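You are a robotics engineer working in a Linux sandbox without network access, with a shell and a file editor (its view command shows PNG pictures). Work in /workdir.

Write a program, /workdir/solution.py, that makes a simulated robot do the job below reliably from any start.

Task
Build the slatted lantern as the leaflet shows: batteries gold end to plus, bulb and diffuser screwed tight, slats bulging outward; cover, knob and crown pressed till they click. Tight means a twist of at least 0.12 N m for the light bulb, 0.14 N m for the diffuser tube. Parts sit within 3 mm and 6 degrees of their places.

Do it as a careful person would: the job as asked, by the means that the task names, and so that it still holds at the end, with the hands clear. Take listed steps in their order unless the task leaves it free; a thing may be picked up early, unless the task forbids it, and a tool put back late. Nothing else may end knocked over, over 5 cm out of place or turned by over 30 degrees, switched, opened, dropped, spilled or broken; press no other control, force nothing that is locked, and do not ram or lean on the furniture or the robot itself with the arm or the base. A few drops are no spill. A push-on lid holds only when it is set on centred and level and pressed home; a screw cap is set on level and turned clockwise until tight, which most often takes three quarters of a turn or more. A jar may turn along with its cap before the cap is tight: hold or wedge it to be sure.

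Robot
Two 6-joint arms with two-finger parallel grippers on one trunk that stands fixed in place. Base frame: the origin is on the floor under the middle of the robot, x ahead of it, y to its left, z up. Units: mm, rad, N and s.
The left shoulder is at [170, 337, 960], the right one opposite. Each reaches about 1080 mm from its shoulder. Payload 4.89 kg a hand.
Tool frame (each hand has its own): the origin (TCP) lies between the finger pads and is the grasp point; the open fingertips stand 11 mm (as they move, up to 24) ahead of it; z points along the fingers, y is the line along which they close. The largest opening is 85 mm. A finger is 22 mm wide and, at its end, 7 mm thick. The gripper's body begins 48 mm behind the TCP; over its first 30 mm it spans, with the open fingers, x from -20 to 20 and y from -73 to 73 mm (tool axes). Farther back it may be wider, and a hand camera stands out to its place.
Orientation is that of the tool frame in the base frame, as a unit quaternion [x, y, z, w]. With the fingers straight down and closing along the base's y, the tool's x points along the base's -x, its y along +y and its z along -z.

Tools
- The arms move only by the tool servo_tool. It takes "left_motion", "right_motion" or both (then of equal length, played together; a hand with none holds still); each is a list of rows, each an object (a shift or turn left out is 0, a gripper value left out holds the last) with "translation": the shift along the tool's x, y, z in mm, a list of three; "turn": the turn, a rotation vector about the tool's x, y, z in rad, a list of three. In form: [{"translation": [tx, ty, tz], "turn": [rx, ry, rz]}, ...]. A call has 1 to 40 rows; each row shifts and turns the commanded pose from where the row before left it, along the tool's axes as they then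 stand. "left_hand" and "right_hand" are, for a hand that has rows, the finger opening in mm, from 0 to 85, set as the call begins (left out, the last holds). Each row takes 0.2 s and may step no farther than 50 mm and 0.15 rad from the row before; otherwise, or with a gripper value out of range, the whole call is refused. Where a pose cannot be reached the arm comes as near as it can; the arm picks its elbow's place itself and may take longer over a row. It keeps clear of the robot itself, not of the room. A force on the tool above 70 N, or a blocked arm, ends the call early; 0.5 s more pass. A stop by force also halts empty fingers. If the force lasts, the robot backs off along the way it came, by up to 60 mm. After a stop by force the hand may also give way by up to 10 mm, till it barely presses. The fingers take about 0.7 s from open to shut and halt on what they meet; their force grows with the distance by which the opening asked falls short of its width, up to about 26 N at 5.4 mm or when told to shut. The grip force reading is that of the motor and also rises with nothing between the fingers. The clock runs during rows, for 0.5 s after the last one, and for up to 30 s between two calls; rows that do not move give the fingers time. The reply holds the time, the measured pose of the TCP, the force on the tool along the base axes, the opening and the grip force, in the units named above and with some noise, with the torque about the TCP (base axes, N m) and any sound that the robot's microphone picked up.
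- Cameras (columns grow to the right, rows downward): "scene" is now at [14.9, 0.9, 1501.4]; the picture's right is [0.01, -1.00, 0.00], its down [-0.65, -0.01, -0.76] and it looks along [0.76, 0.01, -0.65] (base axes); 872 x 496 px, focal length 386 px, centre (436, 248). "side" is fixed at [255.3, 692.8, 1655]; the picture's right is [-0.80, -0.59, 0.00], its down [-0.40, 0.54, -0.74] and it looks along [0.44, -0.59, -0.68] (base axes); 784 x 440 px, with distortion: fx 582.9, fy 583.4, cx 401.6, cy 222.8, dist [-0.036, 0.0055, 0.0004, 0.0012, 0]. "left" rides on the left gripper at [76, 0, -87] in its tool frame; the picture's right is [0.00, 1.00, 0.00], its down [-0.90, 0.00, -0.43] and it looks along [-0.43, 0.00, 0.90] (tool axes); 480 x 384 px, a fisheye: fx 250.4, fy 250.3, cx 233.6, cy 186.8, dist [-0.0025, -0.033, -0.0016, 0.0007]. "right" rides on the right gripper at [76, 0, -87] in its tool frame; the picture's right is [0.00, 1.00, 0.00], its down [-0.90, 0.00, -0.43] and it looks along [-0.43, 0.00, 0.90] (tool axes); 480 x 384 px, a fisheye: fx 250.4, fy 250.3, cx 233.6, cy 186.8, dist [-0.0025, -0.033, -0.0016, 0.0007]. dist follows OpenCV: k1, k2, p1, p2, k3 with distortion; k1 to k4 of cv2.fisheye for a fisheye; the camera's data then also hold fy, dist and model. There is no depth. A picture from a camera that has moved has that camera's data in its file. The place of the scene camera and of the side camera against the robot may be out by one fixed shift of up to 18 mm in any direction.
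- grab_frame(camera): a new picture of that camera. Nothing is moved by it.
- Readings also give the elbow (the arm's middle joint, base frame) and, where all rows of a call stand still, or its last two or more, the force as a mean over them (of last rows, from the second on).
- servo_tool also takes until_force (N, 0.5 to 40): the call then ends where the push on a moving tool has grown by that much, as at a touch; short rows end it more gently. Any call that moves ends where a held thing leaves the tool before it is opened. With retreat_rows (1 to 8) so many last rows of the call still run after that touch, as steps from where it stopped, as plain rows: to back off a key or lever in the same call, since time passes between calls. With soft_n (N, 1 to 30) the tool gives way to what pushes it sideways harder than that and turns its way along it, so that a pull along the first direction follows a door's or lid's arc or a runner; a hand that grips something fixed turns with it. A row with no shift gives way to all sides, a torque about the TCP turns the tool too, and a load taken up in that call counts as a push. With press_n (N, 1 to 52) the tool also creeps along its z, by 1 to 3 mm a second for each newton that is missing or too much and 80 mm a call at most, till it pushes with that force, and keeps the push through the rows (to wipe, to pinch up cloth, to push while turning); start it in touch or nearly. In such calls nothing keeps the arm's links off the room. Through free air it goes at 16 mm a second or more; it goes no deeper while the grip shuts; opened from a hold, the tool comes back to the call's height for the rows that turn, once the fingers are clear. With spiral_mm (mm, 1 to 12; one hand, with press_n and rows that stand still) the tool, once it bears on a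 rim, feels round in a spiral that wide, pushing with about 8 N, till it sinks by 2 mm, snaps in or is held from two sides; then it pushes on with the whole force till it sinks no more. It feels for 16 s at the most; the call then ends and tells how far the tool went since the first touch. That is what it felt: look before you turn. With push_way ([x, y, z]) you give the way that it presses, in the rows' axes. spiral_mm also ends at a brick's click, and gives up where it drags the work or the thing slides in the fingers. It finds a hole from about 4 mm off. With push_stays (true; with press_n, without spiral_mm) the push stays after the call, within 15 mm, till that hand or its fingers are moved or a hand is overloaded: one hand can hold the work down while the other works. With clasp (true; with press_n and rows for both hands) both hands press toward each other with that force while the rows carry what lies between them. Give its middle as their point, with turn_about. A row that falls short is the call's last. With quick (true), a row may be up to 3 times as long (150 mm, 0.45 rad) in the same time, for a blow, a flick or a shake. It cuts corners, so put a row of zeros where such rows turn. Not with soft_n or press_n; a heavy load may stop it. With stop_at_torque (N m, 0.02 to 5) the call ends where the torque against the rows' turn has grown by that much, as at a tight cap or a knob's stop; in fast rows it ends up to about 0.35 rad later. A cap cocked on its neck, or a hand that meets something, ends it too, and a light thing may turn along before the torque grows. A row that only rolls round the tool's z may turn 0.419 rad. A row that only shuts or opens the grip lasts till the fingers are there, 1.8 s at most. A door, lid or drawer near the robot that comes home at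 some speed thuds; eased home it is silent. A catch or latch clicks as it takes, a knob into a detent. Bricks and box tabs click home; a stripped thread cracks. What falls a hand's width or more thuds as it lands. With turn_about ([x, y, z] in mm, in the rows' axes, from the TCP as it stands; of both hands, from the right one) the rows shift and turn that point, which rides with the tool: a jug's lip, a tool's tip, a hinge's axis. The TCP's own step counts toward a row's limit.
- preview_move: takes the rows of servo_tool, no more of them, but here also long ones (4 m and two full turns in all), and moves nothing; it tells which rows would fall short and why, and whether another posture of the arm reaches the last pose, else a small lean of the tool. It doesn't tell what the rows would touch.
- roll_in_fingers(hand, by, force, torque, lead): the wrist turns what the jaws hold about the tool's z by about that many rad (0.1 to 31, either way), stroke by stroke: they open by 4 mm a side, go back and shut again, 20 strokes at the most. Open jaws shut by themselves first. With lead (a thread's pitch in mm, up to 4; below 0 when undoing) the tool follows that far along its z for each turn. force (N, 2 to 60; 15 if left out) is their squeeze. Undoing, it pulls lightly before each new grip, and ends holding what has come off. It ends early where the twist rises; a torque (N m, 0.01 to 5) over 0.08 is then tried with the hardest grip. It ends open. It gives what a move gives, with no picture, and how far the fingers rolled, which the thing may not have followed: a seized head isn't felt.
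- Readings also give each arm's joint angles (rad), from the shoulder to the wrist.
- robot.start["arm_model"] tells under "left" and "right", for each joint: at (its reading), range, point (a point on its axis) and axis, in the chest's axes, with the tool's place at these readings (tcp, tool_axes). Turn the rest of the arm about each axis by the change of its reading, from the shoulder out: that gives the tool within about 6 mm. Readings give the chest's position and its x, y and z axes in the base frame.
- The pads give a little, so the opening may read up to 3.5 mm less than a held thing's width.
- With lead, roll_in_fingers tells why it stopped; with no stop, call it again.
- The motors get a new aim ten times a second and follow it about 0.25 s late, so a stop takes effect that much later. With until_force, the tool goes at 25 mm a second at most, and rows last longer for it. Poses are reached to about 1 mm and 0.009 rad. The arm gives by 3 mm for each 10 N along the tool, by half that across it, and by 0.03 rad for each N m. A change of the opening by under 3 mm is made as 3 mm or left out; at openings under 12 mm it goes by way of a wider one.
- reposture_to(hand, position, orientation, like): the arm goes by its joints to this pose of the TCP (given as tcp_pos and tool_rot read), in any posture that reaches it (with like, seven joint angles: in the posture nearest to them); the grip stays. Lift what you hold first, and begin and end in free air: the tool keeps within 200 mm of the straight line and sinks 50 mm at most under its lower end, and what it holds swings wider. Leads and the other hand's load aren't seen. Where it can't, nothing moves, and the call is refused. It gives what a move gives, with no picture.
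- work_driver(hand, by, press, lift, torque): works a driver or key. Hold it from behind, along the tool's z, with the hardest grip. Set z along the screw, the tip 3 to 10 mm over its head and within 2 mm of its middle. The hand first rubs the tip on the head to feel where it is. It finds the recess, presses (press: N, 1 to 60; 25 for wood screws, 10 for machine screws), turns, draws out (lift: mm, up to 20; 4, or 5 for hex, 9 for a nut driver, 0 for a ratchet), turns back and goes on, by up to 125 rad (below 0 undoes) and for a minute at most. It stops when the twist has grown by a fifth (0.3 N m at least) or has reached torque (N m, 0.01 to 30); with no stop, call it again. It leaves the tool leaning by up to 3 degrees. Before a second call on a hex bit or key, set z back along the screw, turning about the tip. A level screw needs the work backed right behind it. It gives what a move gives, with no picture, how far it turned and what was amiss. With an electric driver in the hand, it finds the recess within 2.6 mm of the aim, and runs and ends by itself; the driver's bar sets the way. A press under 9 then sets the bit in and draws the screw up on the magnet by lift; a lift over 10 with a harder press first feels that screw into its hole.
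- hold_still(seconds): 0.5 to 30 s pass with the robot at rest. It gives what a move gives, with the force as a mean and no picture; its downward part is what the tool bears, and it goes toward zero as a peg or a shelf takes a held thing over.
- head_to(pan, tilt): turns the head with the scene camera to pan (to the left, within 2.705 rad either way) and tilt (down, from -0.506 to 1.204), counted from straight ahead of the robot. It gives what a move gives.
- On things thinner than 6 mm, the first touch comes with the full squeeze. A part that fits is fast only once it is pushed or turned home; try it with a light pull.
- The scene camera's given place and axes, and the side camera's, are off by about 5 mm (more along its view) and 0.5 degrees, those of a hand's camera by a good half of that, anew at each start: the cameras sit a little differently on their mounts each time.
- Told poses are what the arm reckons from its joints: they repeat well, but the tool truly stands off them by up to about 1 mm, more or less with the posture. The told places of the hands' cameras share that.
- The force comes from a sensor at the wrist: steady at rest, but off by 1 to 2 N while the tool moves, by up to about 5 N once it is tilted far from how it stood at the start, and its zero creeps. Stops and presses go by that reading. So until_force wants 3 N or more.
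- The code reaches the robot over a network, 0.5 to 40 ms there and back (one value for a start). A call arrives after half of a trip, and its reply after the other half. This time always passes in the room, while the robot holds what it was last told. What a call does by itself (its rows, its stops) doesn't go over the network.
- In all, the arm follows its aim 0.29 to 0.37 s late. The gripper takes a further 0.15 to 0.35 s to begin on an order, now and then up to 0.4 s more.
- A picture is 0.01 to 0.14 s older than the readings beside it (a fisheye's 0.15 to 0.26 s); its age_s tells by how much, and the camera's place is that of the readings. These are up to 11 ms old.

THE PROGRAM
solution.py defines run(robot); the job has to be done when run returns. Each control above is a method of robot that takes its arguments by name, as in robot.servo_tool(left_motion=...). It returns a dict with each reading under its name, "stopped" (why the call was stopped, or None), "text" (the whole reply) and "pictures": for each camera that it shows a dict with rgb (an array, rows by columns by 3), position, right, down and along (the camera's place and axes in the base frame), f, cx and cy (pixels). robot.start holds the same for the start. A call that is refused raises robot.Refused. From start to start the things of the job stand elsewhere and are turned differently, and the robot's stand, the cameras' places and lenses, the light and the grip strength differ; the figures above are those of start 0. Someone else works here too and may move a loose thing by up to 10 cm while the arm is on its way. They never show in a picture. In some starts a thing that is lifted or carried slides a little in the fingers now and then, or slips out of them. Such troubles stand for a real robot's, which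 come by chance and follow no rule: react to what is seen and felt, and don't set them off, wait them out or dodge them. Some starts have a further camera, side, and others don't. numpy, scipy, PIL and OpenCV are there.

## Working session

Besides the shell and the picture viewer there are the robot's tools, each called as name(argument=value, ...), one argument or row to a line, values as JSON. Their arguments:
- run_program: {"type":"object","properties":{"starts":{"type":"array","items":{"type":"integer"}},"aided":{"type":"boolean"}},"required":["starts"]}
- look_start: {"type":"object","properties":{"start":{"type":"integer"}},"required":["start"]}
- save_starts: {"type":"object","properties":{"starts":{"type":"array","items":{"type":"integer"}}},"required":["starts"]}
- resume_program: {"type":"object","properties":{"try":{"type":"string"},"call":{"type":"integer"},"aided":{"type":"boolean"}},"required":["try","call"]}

Start 0 reads:
time: 0.0
left_tcp_pos: [384.6, 628.4, 998.7]
left_tool_rot: [0.0, 1.0, 0.0, 0.0]
left_wrist_force: [0.0, 0.0, 0.0]
left_ft_torque: [0.0, 0.0, 0.0]
left_opening: 85.2
left_finger_force: 0.1
left_joint angles: [-0.925, -0.257, 0.0, 2.166, 1.909, 1.571, -0.925]
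left_elbow: [1.1, 330.0, 1371.0]
right_tcp_pos: [586.9, -168.8, 1054.8]
right_tool_rot: [0.0, 1.0, 0.001, 0.0]
right_wrist_force: [0.0, 0.0, 0.0]
right_ft_torque: [0.0, 0.0, 0.0]
right_opening: 85.2
right_finger_force: 0.0
right_joint angles: [0.213, 0.201, 0.0, 1.576, 1.777, 1.569, 0.213]
right_elbow: [141.0, -395.0, 1377.0]
chest position: [0.1, -0.1, 959.8]
chest axes: [[1.0, 0.0, 0.0], [0.0, 1.0, 0.0], [0.0, 0.0, 1.0]]
head pan, tilt: [0.009, 0.709]
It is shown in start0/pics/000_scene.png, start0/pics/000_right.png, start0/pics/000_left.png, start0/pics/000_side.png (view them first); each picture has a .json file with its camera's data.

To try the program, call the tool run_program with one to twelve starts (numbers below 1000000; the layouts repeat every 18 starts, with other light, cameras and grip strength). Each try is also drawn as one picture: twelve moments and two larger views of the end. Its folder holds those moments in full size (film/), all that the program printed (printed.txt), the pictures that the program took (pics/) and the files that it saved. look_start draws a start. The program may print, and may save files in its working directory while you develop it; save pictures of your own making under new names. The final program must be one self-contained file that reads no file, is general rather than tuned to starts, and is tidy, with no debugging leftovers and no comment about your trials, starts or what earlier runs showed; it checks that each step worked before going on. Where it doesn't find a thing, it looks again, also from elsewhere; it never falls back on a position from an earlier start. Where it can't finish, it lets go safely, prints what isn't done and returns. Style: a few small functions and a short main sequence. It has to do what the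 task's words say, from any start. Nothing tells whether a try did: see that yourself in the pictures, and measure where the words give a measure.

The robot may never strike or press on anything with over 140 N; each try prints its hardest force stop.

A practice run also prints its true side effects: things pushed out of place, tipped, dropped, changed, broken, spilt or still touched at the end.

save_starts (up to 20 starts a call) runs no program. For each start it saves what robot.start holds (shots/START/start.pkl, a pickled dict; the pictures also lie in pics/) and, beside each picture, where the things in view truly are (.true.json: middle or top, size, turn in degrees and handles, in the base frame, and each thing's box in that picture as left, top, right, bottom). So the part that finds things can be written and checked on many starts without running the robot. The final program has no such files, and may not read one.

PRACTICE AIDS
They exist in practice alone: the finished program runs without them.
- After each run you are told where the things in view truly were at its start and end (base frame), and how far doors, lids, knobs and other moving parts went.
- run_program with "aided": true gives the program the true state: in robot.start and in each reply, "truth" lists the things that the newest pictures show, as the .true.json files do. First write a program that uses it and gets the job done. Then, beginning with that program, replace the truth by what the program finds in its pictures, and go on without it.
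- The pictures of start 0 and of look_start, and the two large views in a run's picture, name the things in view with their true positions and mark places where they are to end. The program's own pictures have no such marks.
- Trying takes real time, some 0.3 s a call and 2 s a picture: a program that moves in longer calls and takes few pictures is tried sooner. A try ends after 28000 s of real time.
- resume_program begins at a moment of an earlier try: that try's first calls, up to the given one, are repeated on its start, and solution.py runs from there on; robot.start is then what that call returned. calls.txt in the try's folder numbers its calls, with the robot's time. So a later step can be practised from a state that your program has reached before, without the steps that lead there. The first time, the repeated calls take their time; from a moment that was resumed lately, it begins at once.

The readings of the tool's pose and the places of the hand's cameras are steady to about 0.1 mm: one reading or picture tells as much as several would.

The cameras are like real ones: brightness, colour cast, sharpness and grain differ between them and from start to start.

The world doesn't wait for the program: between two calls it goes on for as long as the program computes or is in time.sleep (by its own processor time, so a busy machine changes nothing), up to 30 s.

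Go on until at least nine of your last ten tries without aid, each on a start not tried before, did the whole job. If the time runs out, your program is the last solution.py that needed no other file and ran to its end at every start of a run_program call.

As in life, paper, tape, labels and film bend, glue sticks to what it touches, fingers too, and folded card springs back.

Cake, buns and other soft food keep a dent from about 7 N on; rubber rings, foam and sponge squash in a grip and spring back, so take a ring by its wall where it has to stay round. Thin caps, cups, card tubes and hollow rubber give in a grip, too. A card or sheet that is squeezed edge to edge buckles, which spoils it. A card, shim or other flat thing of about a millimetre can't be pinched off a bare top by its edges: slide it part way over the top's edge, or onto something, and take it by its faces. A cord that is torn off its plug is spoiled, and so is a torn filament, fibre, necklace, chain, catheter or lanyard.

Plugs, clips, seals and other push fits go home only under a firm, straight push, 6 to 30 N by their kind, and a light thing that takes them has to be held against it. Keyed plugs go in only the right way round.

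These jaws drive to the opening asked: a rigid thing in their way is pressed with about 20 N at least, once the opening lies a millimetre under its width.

```bash
cd /workdir; ls -laR . | head -60; nproc; free -g; python3 -c "import cv2, scipy, numpy; print(cv2.__version__, scipy.__version__, numpy.__version__)"; python3 --version
```

```text
.:
total 16
drwxr-xr-x  4 agent agent 4096 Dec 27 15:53 .
drwxr-xr-x 22 root  root  4096 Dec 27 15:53 ..
drwxr-xr-x  2 agent agent 4096 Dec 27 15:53 pics
drwxr-xr-x  3 agent agent 4096 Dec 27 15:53 start0

./pics:
total 8
drwxr-xr-x 2 agent agent 4096 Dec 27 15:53 .
drwxr-xr-x 4 agent agent 4096 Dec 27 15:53 ..

./start0:
total 12
drwxr-xr-x 3 agent agent 4096 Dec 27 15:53 .
drwxr-xr-x 4 agent agent 4096 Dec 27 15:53 ..
drwxr-xr-x 2 agent agent 4096 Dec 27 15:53 pics

./start0/pics:
total 1456
drwxr-xr-x 2 agent agent   4096 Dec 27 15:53 .
drwxr-xr-x 3 agent agent   4096 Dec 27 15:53 ..
-rw-r--r-- 1 agent agent    269 Jan  1  1970 000_left.json
-rw-r--r-- 1 agent agent 214391 Jan  1  1970 000_left.png
-rw-r--r-- 1 agent agent    271 Jan  1  1970 000_right.json
-rw-r--r-- 1 agent agent 270235 Jan  1  1970 000_right.png
-rw-r--r-- 1 agent agent    188 Jan  1  1970 000_scene.json
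-rw-r--r-- 1 agent agent 519285 Jan  1  1970 000_scene.png
-rw-r--r-- 1 agent agent    273 Jan  1  1970 000_side.json
-rw-r--r-- 1 agent agent 457318 Jan  1  1970 000_side.png
2
               total        used        free      shared  buff/cache   available
Mem:               3           0           3           0           0           3
Swap:              0           0           0
4.12.0 1.16.1 2.3.5
Python 3.13.15
```

View /workdir/start0/pics/000_scene.png

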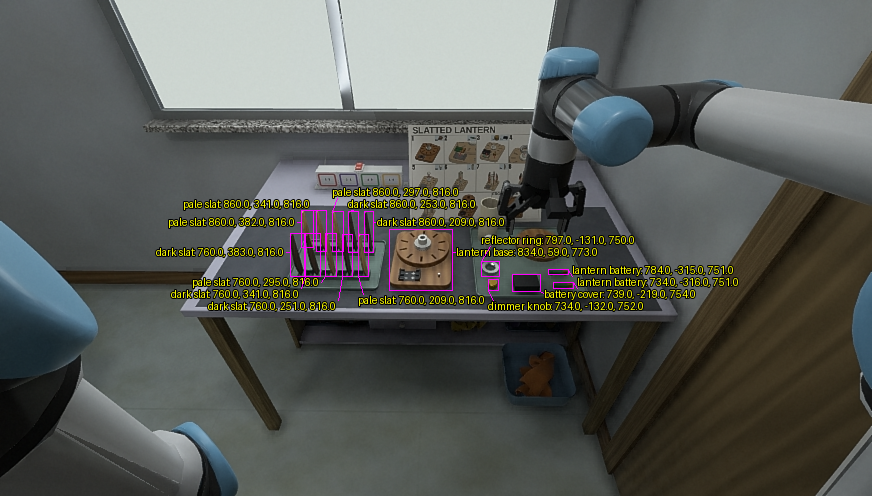

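View /workdir/start0/pics/000_side.png

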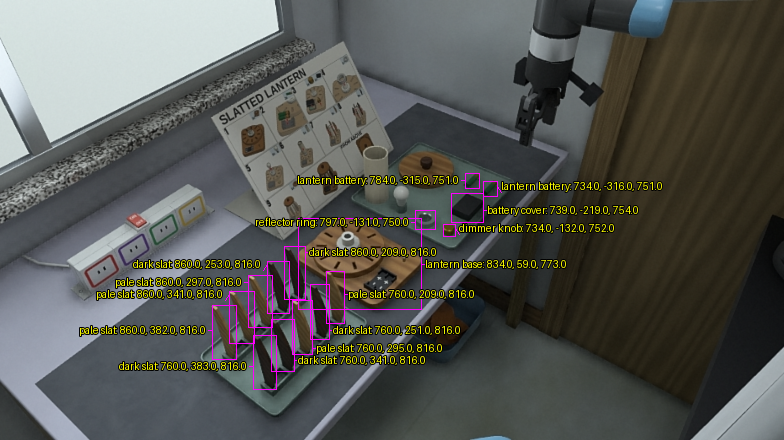

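View /workdir/start0/pics/000_right.png

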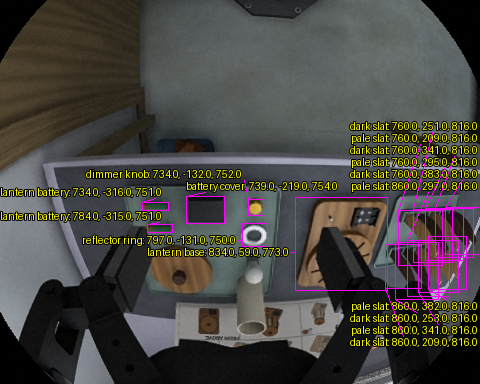

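View /workdir/start0/pics/000_left.png

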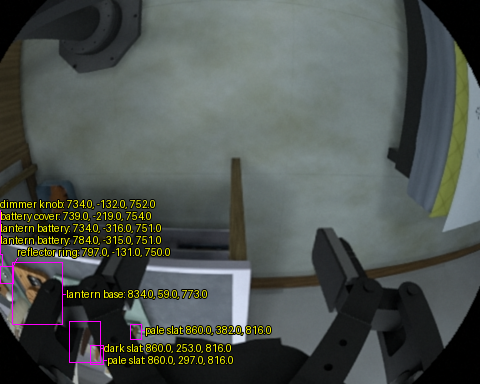

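save_starts(
  starts=[0,1,2,3,4,5,6,7,8,9,10,11,12,13,14,15,16,17],
)

```text
shots/0: start.pkl, pics/000_scene.true.json, pics/000_right.true.json, pics/000_left.true.json, pics/000_side.true.json
shots/1: start.pkl, pics/000_scene.true.json, pics/000_right.true.json, pics/000_left.true.json, pics/000_side.true.json
shots/2: start.pkl, pics/000_scene.true.json, pics/000_right.true.json, pics/000_left.true.json, pics/000_side.true.json
shots/3: start.pkl, pics/000_scene.true.json, pics/000_right.true.json, pics/000_left.true.json, pics/000_side.true.json
shots/4: start.pkl, pics/000_scene.true.json, pics/000_right.true.json, pics/000_left.true.json, pics/000_side.true.json
shots/5: start.pkl, pics/000_scene.true.json, pics/000_right.true.json, pics/000_left.true.json, pics/000_side.true.json
shots/6: start.pkl, pics/000_scene.true.json, pics/000_right.true.json, pics/000_left.true.json, pics/000_side.true.json
shots/7: start.pkl, pics/000_scene.true.json, pics/000_right.true.json, pics/000_left.true.json, pics/000_side.true.json
shots/8: start.pkl, pics/000_scene.true.json, pics/000_right.true.json, pics/000_left.true.json, pics/000_side.true.json
shots/9: start.pkl, pics/000_scene.true.json, pics/000_right.true.json, pics/000_left.true.json, pics/000_side.true.json
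shots/10: start.pkl, pics/000_scene.true.json, pics/000_right.true.json, pics/000_left.true.json, pics/000_side.true.json
shots/11: start.pkl, pics/000_scene.true.json, pics/000_right.true.json, pics/000_left.true.json, pics/000_side.true.json
shots/12: start.pkl, pics/000_scene.true.json, pics/000_right.true.json, pics/000_left.true.json, pics/000_side.true.json
shots/13: start.pkl, pics/000_scene.true.json, pics/000_right.true.json, pics/000_left.true.json, pics/000_side.true.json
shots/14: start.pkl, pics/000_scene.true.json, pics/000_right.true.json, pics/000_left.true.json, pics/000_side.true.json
shots/15: start.pkl, pics/000_scene.true.json, pics/000_right.true.json, pics/000_left.true.json, pics/000_side.true.json
shots/16: start.pkl, pics/000_scene.true.json, pics/000_right.true.json, pics/000_left.true.json, pics/000_side.true.json
shots/17: start.pkl, pics/000_scene.true.json, pics/000_right.true.json, pics/000_left.true.json, pics/000_side.true.json
```

```bash
cd /workdir; cat start0/pics/*.json; ls -R . | head -60
```

```text
{"position": [308.1, 628.2, 1086.1], "right": [-0.0008, 1.0, -0.0006], "down": [0.903, 0.001, 0.4298], "along": [0.4298, -0.0002, -0.903], "f": 250.4, "cx": 233.6, "cy": 186.8, "fy": 250.3, "dist": [-0.0025, -0.033, -0.0016, 0.0007], "model": "fisheye", "age_s": 0.246}{"position": [510.8, -169.0, 1141.9], "right": [-0.0008, 1.0, 0.0006], "down": [0.9028, 0.0005, 0.4302], "along": [0.4302, 0.0008, -0.9028], "f": 250.4, "cx": 233.6, "cy": 186.8, "fy": 250.3, "dist": [-0.0025, -0.033, -0.0016, 0.0007], "model": "fisheye", "age_s": 0.217}{"position": [14.9, 0.9, 1501.4], "right": [0.0092, -1.0, 0.0], "down": [-0.6508, -0.006, -0.7592], "along": [0.7592, 0.007, -0.6509], "f": 385.9, "cx": 436.0, "cy": 248.0, "age_s": 0.034}{"position": [255.3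, 692.8, 1655.0], "right": [-0.8048, -0.5935, 0.0], "down": [-0.4017, 0.5448, -0.736], "along": [0.4368, -0.5924, -0.6769], "f": 582.9, "cx": 401.6, "cy": 222.8, "fy": 583.4, "dist": [-0.036, 0.0055, 0.0004, 0.0012, 0], "model": "radial", "age_s": 0.076}.:
pics
shots
start0

./pics:

./shots:
0
1
10
11
12
13
14
15
16
17
2
3
4
5
6
7
8
9

./shots/0:
pics
start.pkl

./shots/0/pics:
000_left.json
000_left.png
000_left.true.json
000_right.json
000_right.png
000_right.true.json
000_scene.json
000_scene.png
000_scene.true.json
000_side.json
000_side.png
000_side.true.json

./shots/1:
pics
start.pkl

./shots/1/pics:
000_left.json
000_left.png
000_left.true.json
000_right.json
000_right.png
000_right.true.json
000_scene.json
000_scene.png
000_scene.true.json
000_side.json
```

```bash
cd /workdir; cat shots/0/pics/000_scene.true.json; echo; cat shots/0/pics/000_right.true.json | head -c 3000; echo; python3 -c "
import pickle
d=pickle.load(open('shots/0/start.pkl','rb'))
for k,v in d.items():
    if k=='pictures':
        for c,p in v.items(): print(c,{a:(b if a!='rgb' else b.shape) for a,b in p.items()})
    else: print(k,repr(v))
"
```

```text
{"time_s": 0.0, "things": [{"name": "lantern base", "centre": [834.0, 59.0, 773.0], "size": [165.0, 225.0, 66.0], "yaw": -91.0, "tilt": 0, "foot_top_z": [740.0, 806.0], "box": [389, 229, 452, 290]}, {"name": "pale slat", "centre": [860.0, 382.0, 816.0], "size": [32.0, 5.0, 143.0], "yaw": 180.0, "tilt": 1, "foot_top_z": [744.0, 887.0], "box": [301, 210, 313, 247]}, {"name": "dark slat", "centre": [860.0, 253.0, 816.0], "size": [32.0, 5.0, 143.0], "yaw": 180.0, "tilt": 1, "foot_top_z": [744.0, 887.0], "box": [348, 211, 358, 252]}, {"name": "pale slat", "centre": [860.0, 341.0, 816.0], "size": [32.0, 5.0, 143.0], "yaw": 180.0, "tilt": 1, "foot_top_z":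 [744.0, 887.0], "box": [316, 210, 326, 251]}, {"name": "dark slat", "centre": [860.0, 209.0, 816.0], "size": [32.0, 5.0, 143.0], "yaw": 180.0, "tilt": 1, "foot_top_z": [744.0, 887.0], "box": [364, 211, 373, 252]}, {"name": "pale slat", "centre": [860.0, 297.0, 816.0], "size": [32.0, 5.0, 143.0], "yaw": 180.0, "tilt": 1, "foot_top_z": [744.0, 887.0], "box": [332, 211, 343, 251]}, {"name": "dark slat", "centre": [760.0, 383.0, 816.0], "size": [32.0, 5.0, 143.0], "yaw": 180.0, "tilt": 1, "foot_top_z": [744.0, 887.0], "box": [290, 233, 304, 276]}, {"name": "pale slat", "centre": [760.0, 295.0, 816.0], "size": [32.0, 5.0, 143.0], "yaw": 180.0, "tilt": 1, "foot_top_z": [744.0, 887.0], "box": [325, 233, 336, 276]}, {"name": "dark slat", "centre": [760.0, 341.0, 816.0], "size": [32.0, 5.0, 143.0], "yaw": 180.0, "tilt": 1, "foot_top_z": [744.0, 887.0], "box": [305, 233, 320, 276]}, {"name": "pale slat", "centre": [760.0, 209.0, 816.0], "size": [32.0, 5.0, 143.0], "yaw": 180.0, "tilt": 1, "foot_top_z": [744.0, 887.0], "box": [358, 234, 368, 276]}, {"name": "dark slat", "centre": [760.0, 251.0, 816.0], "size": [32.0, 5.0, 143.0], "yaw": 180.0, "tilt": 1, "foot_top_z": [744.0, 887.0], "box": [342, 234, 352, 276]}, {"name": "reflector ring", "centre": [797.0, -131.0, 750.0], "size": [47.0, 47.0, 12.0], "yaw": -89.0, "tilt": 0, "foot_top_z": [744.0, 756.0], "box": [481, 261, 499, 276]}, {"name": "lantern battery", "centre": [784.0, -315.0, 751.0], "size": [48.0, 14.0, 14.0], "yaw": -89.0, "tilt": 9, "foot_top_z": [743.0, 759.0], "box": [548, 269, 568, 274]}, {"name": "lantern battery", "centre": [734.0, -316.0, 751.0], "size": [48.0, 14.0, 14.0], "yaw": -89.0, "tilt": 9, "foot_top_z": [743.0, 759.0], "box": [553, 282, 573, 288]}, {"name": "battery cover", "centre": [739.0, -219.0, 754.0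], "size": [65.0, 46.0, 20.0], "yaw": -89.0, "tilt": 0, "foot_top_z": [744.0, 764.0], "box": [512, 274, 540, 291]}, {"name": "dimmer knob", "centre": [734.0, -132.0, 752.0], "size": [25.0, 25.0, 17.0], "yaw": -89.0, "tilt": 0, "foot_top_z": [744.0, 761.0], "box": [488, 279, 498, 290]}]}
{"time_s": 0.0, "things": [{"name": "lantern base", "centre": [834.0, 59.0, 773.0], "size": [165.0, 225.0, 66.0], "yaw": -91.0, "tilt": 0, "foot_top_z": [740.0, 806.0], "box": [295, 197, 387, 290]}, {"name": "pale slat", "centre": [860.0, 382.0, 816.0], "size": [32.0, 5.0, 143.0], "yaw": 180.0, "tilt": 1, "foot_top_z": [744.0, 887.0], "box": [428, 236, 466, 289]}, {"name": "dark slat", "centre": [860.0, 253.0, 816.0], "size": [32.0, 5.0, 143.0], "yaw": 180.0, "tilt": 1, "foot_top_z": [744.0, 887.0], "box": [395, 242, 438, 299]}, {"name": "pale slat", "centre": [860.0, 341.0, 816.0], "size": [32.0, 5.0, 143.0], "yaw": 180.0, "tilt": 1, "foot_top_z": [744.0, 887.0], "box": [418, 240, 458, 292]}, {"name": "dark slat", "centre": [860.0, 209.0, 816.0], "size": [32.0, 5.0, 143.0], "yaw": 180.0, "tilt": 1, "foot_top_z": [744.0, 887.0], "box": [385, 244, 421, 288]}, {"name": "pale slat", "centre": [860.0, 297.0, 816.0], "size": [32.0, 5.0, 143.0], "yaw": 180.0, "tilt": 1, "foot_top_z": [744.0, 887.0], "box": [407, 240, 449, 296]}, {"name": "dark slat", "centre": [760.0, 383.0, 816.0], "size": [32.0, 5.0, 143.0], "yaw": 180.0, "tilt": 1, "foot_top_z": [744.0, 887.0], "box": [445, 207, 480, 254]}, {"name": "pale slat", "centre": [760.0, 295.0, 816.0], "size": [32.0, 5.0, 143.0], "yaw": 180.0, "tilt": 1, "foot_top_z": [744.0, 887.0], "box": [425, 208, 463, 260]}, {"name": "dark slat", "centre": [760.0, 341.0, 816.0], "size": [32.0, 5.0, 143.0], "yaw": 180.0, "tilt": 1, "foot_top_z": [744.0, 887.0],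 "box": [435, 208, 473, 257]}, {"name": "pale slat", "centre": [760.0, 209.0, 816.0], "size": [32.0, 5.0, 143.0], "yaw": 180.0, "tilt": 1, "foot_top_z": [744.0, 887.0], "box": [398, 210, 442, 265]}, {"name": "dark slat", "centre": [760.0, 251.0, 816.0], "size": [32.0, 5.0, 143.0], "yaw": 180.0, "tilt": 1, "foot_top_z": [744.0, 887.0], "box": [413, 209, 452, 262]}, {"name": "reflector ring", "centre": [797.0, -131.0, 750.0], "size": [47.0, 47.0, 12.0], "yaw": -89.0, "tilt": 0, "foot_top_z": [744.0, 756.0], "box": [242, 223, 267, 246]}, {"name": "lantern battery", "centre": [784.0, -315.0, 751.0], "size": [48.0, 14.0, 14.0], "yaw": -89.0, "tilt": 9, "foot_top_z": [743.0, 759.0], "box": [147, 224, 172, 232]}, {"name": "lantern battery", "centre": [734.0, -316.0, 751.0], "size": [48.0, 14.0, 14.0], "yaw": -89.0, "tilt": 9, "foot_top_z": [743.0, 759.0], "box": [142, 202, 168, 210]}, {"name": "battery cover", "centre": [739.0, -219.0, 754.0], "size": [65.0, 46.0, 20.0], "yaw": -89.0, "tilt": 0, "foot_top_z": [744.0, 764.0], "box": [186, 196, 224, 223]}, {"name": "dimmer knob", "centre": [734.0, -132.0, 752.0], "size": [25.0, 25.0, 17.0], "yaw": -89.0, "tilt": 0, "foot_top_z": [744.0, 761.0], "box": [248, 199, 263, 215]}]}
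stopped None
text 'time: 0.0\nleft_tcp_pos: [384.6, 628.4, 998.7]\nleft_tool_rot: [0.0, 1.0, 0.0, 0.0]\nleft_wrist_force: [0.0, 0.0, 0.0]\nleft_ft_torque: [0.0, 0.0, 0.0]\nleft_opening: 85.2\nleft_finger_force: 0.1\nleft_joint angles: [-0.925, -0.257, 0.0, 2.166, 1.909, 1.571, -0.925]\nleft_elbow: [1.1, 330.0, 1371.0]\nright_tcp_pos: [586.9, -168.8, 1054.8]\nright_tool_rot: [0.0, 1.0, 0.001, 0.0]\nright_wrist_force: [0.0, 0.0, 0.0]\nright_ft_torque: [0.0, 0.0, 0.0]\nright_opening: 85.2\nright_finger_force: 0.0\nright_joint angles: [0.213, 0.201, 0.0, 1.576, 1.777, 1.569, 0.213]\nright_elbow: [141.0, -395.0, 1377.0]\nchest position: [0.1, -0.1, 959.8]\nchest axes: [[1.0, 0.0, 0.0], [0.0, 1.0, 0.0], [0.0, 0.0, 1.0]]\nhead pan, tilt: [0.009, 0.709]'
time 0.0
left_tcp_pos [384.6, 628.4, 998.7]
left_tool_rot [0.0, 1.0, 0.0, 0.0]
left_wrist_force [0.0, 0.0, 0.0]
left_ft_torque [0.0, 0.0, 0.0]
left_opening 85.2
left_finger_force 0.1
left_joint angles [-0.925, -0.257, 0.0, 2.166, 1.909, 1.571, -0.925]
left_elbow [1.1, 330.0, 1371.0]
right_tcp_pos [586.9, -168.8, 1054.8]
right_tool_rot [0.0, 1.0, 0.001, 0.0]
right_wrist_force [0.0, 0.0, 0.0]
right_ft_torque [0.0, 0.0, 0.0]
right_opening 85.2
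right_finger_force 0.0
right_joint angles [0.213, 0.201, 0.0, 1.576, 1.777, 1.569, 0.213]
right_elbow [141.0, -395.0, 1377.0]
chest position [0.1, -0.1, 959.8]
chest axes [[1.0, 0.0, 0.0], [0.0, 1.0, 0.0], [0.0, 0.0, 1.0]]
head pan, tilt [0.009, 0.709]
scene {'position': array([1.4900e+01, 9.0000e-01, 1.5014e+03]), 'right': array([ 0.0092, -1.    ,  0.    ]), 'down': array([-0.6508, -0.006 , -0.7592]), 'along': array([ 0.7592,  0.007 , -0.6509]), 'f': 385.9, 'cx': 436.0, 'cy': 248.0, 'age_s': 0.034, 'rgb': (496, 872, 3)}
right {'position': array([ 510.8, -169. , 1141.9]), 'right': array([-8.e-04,  1.e+00,  6.e-04]), 'down': array([9.028e-01, 5.000e-04, 4.302e-01]), 'along': array([ 4.302e-01,  8.000e-04, -9.028e-01]), 'f': 250.4, 'cx': 233.6, 'cy': 186.8, 'fy': 250.3, 'dist': array([-0.0025, -0.033 , -0.0016,  0.0007]), 'model': 'fisheye', 'age_s': 0.217, 'rgb': (384, 480, 3)}
left {'position': array([ 308.1,  628.2, 1086.1]), 'right': array([-8.e-04,  1.e+00, -6.e-04]), 'down': array([0.903 , 0.001 , 0.4298]), 'along': array([ 4.298e-01, -2.000e-04, -9.030e-01]), 'f': 250.4, 'cx': 233.6, 'cy': 186.8, 'fy': 250.3, 'dist': array([-0.0025, -0.033 , -0.0016,  0.0007]), 'model': 'fisheye', 'age_s': 0.246, 'rgb': (384, 480, 3)}
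side {'position': array([ 255.3,  692.8, 1655. ]), 'right': array([-0.8048, -0.5935,  0.    ]), 'down': array([-0.4017,  0.5448, -0.736 ]), 'along': array([ 0.4368, -0.5924, -0.6769]), 'f': 582.9, 'cx': 401.6, 'cy': 222.8, 'fy': 583.4, 'dist': array([-0.036 ,  0.0055,  0.0004,  0.0012,  0.    ]), 'model': 'radial', 'age_s': 0.076, 'rgb': (440, 784, 3)}
arm_model {'left': {'at': [-0.9252, -0.25639, 0.0, 2.16578, 1.90887, 1.57097, -0.9245], 'range': [[-2.96706, 2.96706], [-1.65806, 1.95477], [0.0, 0.0], [0.03491, 2.86234], [-1.15192, 4.76475], [-2.96706, 2.96706], [-3.05433, 3.05433]], 'point': [[60.0, 420.0, 0.0], [170.2, 337.0, 0.0], [170.2, 337.0, 0.0], [0.7, 329.7, 411.1], [223.2, 625.0, 280.9], [324.7, 548.6, 280.9], [384.8, 628.4, 180.9]], 'axis': [[0.0, 0.0, -1.0], [-0.7987, 0.6017, 0.0], [0.0, 0.0, 0.0], [-0.7987, 0.6017, 0.0], [0.7987, -0.6017, 0.0], [0.6017, 0.7987, -0.0005], [0.0004, 0.0003, 1.0]], 'slides': [False, False, False, False, False, False, False], 'tcp': [384.7, 628.4, 38.8], 'tool_axes': [[-1.0, -0.0006, 0.0004], [-0.0006, 1.0, -0.0003], [-0.0004, -0.0003, -1.0]]}, 'right': {'at': [0.21276, 0.20001, 0.0, 1.57638, 1.77657, 1.56992, 0.21206], 'range': [[-2.96706, 2.96706], [-1.65806, 1.95477], [0.0, 0.0], [0.03491, 2.86234], [-1.15192, 4.76475], [-2.96706, 2.96706], [-3.05433, 3.05433]], 'point': [[60.0, -420.0, 0.0], [30.9, -285.1, 0.0], [30.9, -285.1, 0.0], [141.0, -395.3, 416.5], [516.1, -314.3, 336.5], [489.3, -190.2, 336.5], [587.1, -169.0, 236.6]], 'axis': [[0.0, 0.0, 1.0], [-0.2111, 0.9775, 0.0], [0.0, 0.0, 0.0], [-0.2111, 0.9775, 0.0], [0.2111, -0.9775, 0.0], [-0.9775, -0.2111, -0.0002], [0.0, 0.001, -1.0]], 'slides': [False, False, False, False, False, False, False], 'tcp': [587.1, -168.8, 94.5], 'tool_axes': [[-1.0, -0.0006, 0.0], [-0.0006, 1.0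, 0.001], [0.0, 0.001, -1.0]]}}
```

```bash
cd /workdir; mkdir -p v; python3 -c "
from PIL import Image
ims=[Image.open(f'shots/{i}/pics/000_scene.png').convert('RGB') for i in range(18)]
print([i.size for i in ims])
for k in range(3):
    W=Image.new('RGB',(872*2,496*3))
    for j in range(6): W.paste(ims[k*6+j].resize((872,496)),(872*(j%2),496*(j//2)))
    W.save(f'v/scenes{k}.png')
im=Image.open('shots/0/pics/000_side.png'); im.crop((180,30,540,420)).resize((1440,1560),Image.LANCZOS).save('v/a.png')
"
```

```text
[(872, 496), (872, 496), (872, 496), (872, 496), (872, 496), (872, 496), (872, 496), (872, 496), (872, 496), (872, 496), (872, 496), (872, 496), (872, 496), (872, 496), (872, 496), (872, 496), (872, 496), (872, 496)]
```

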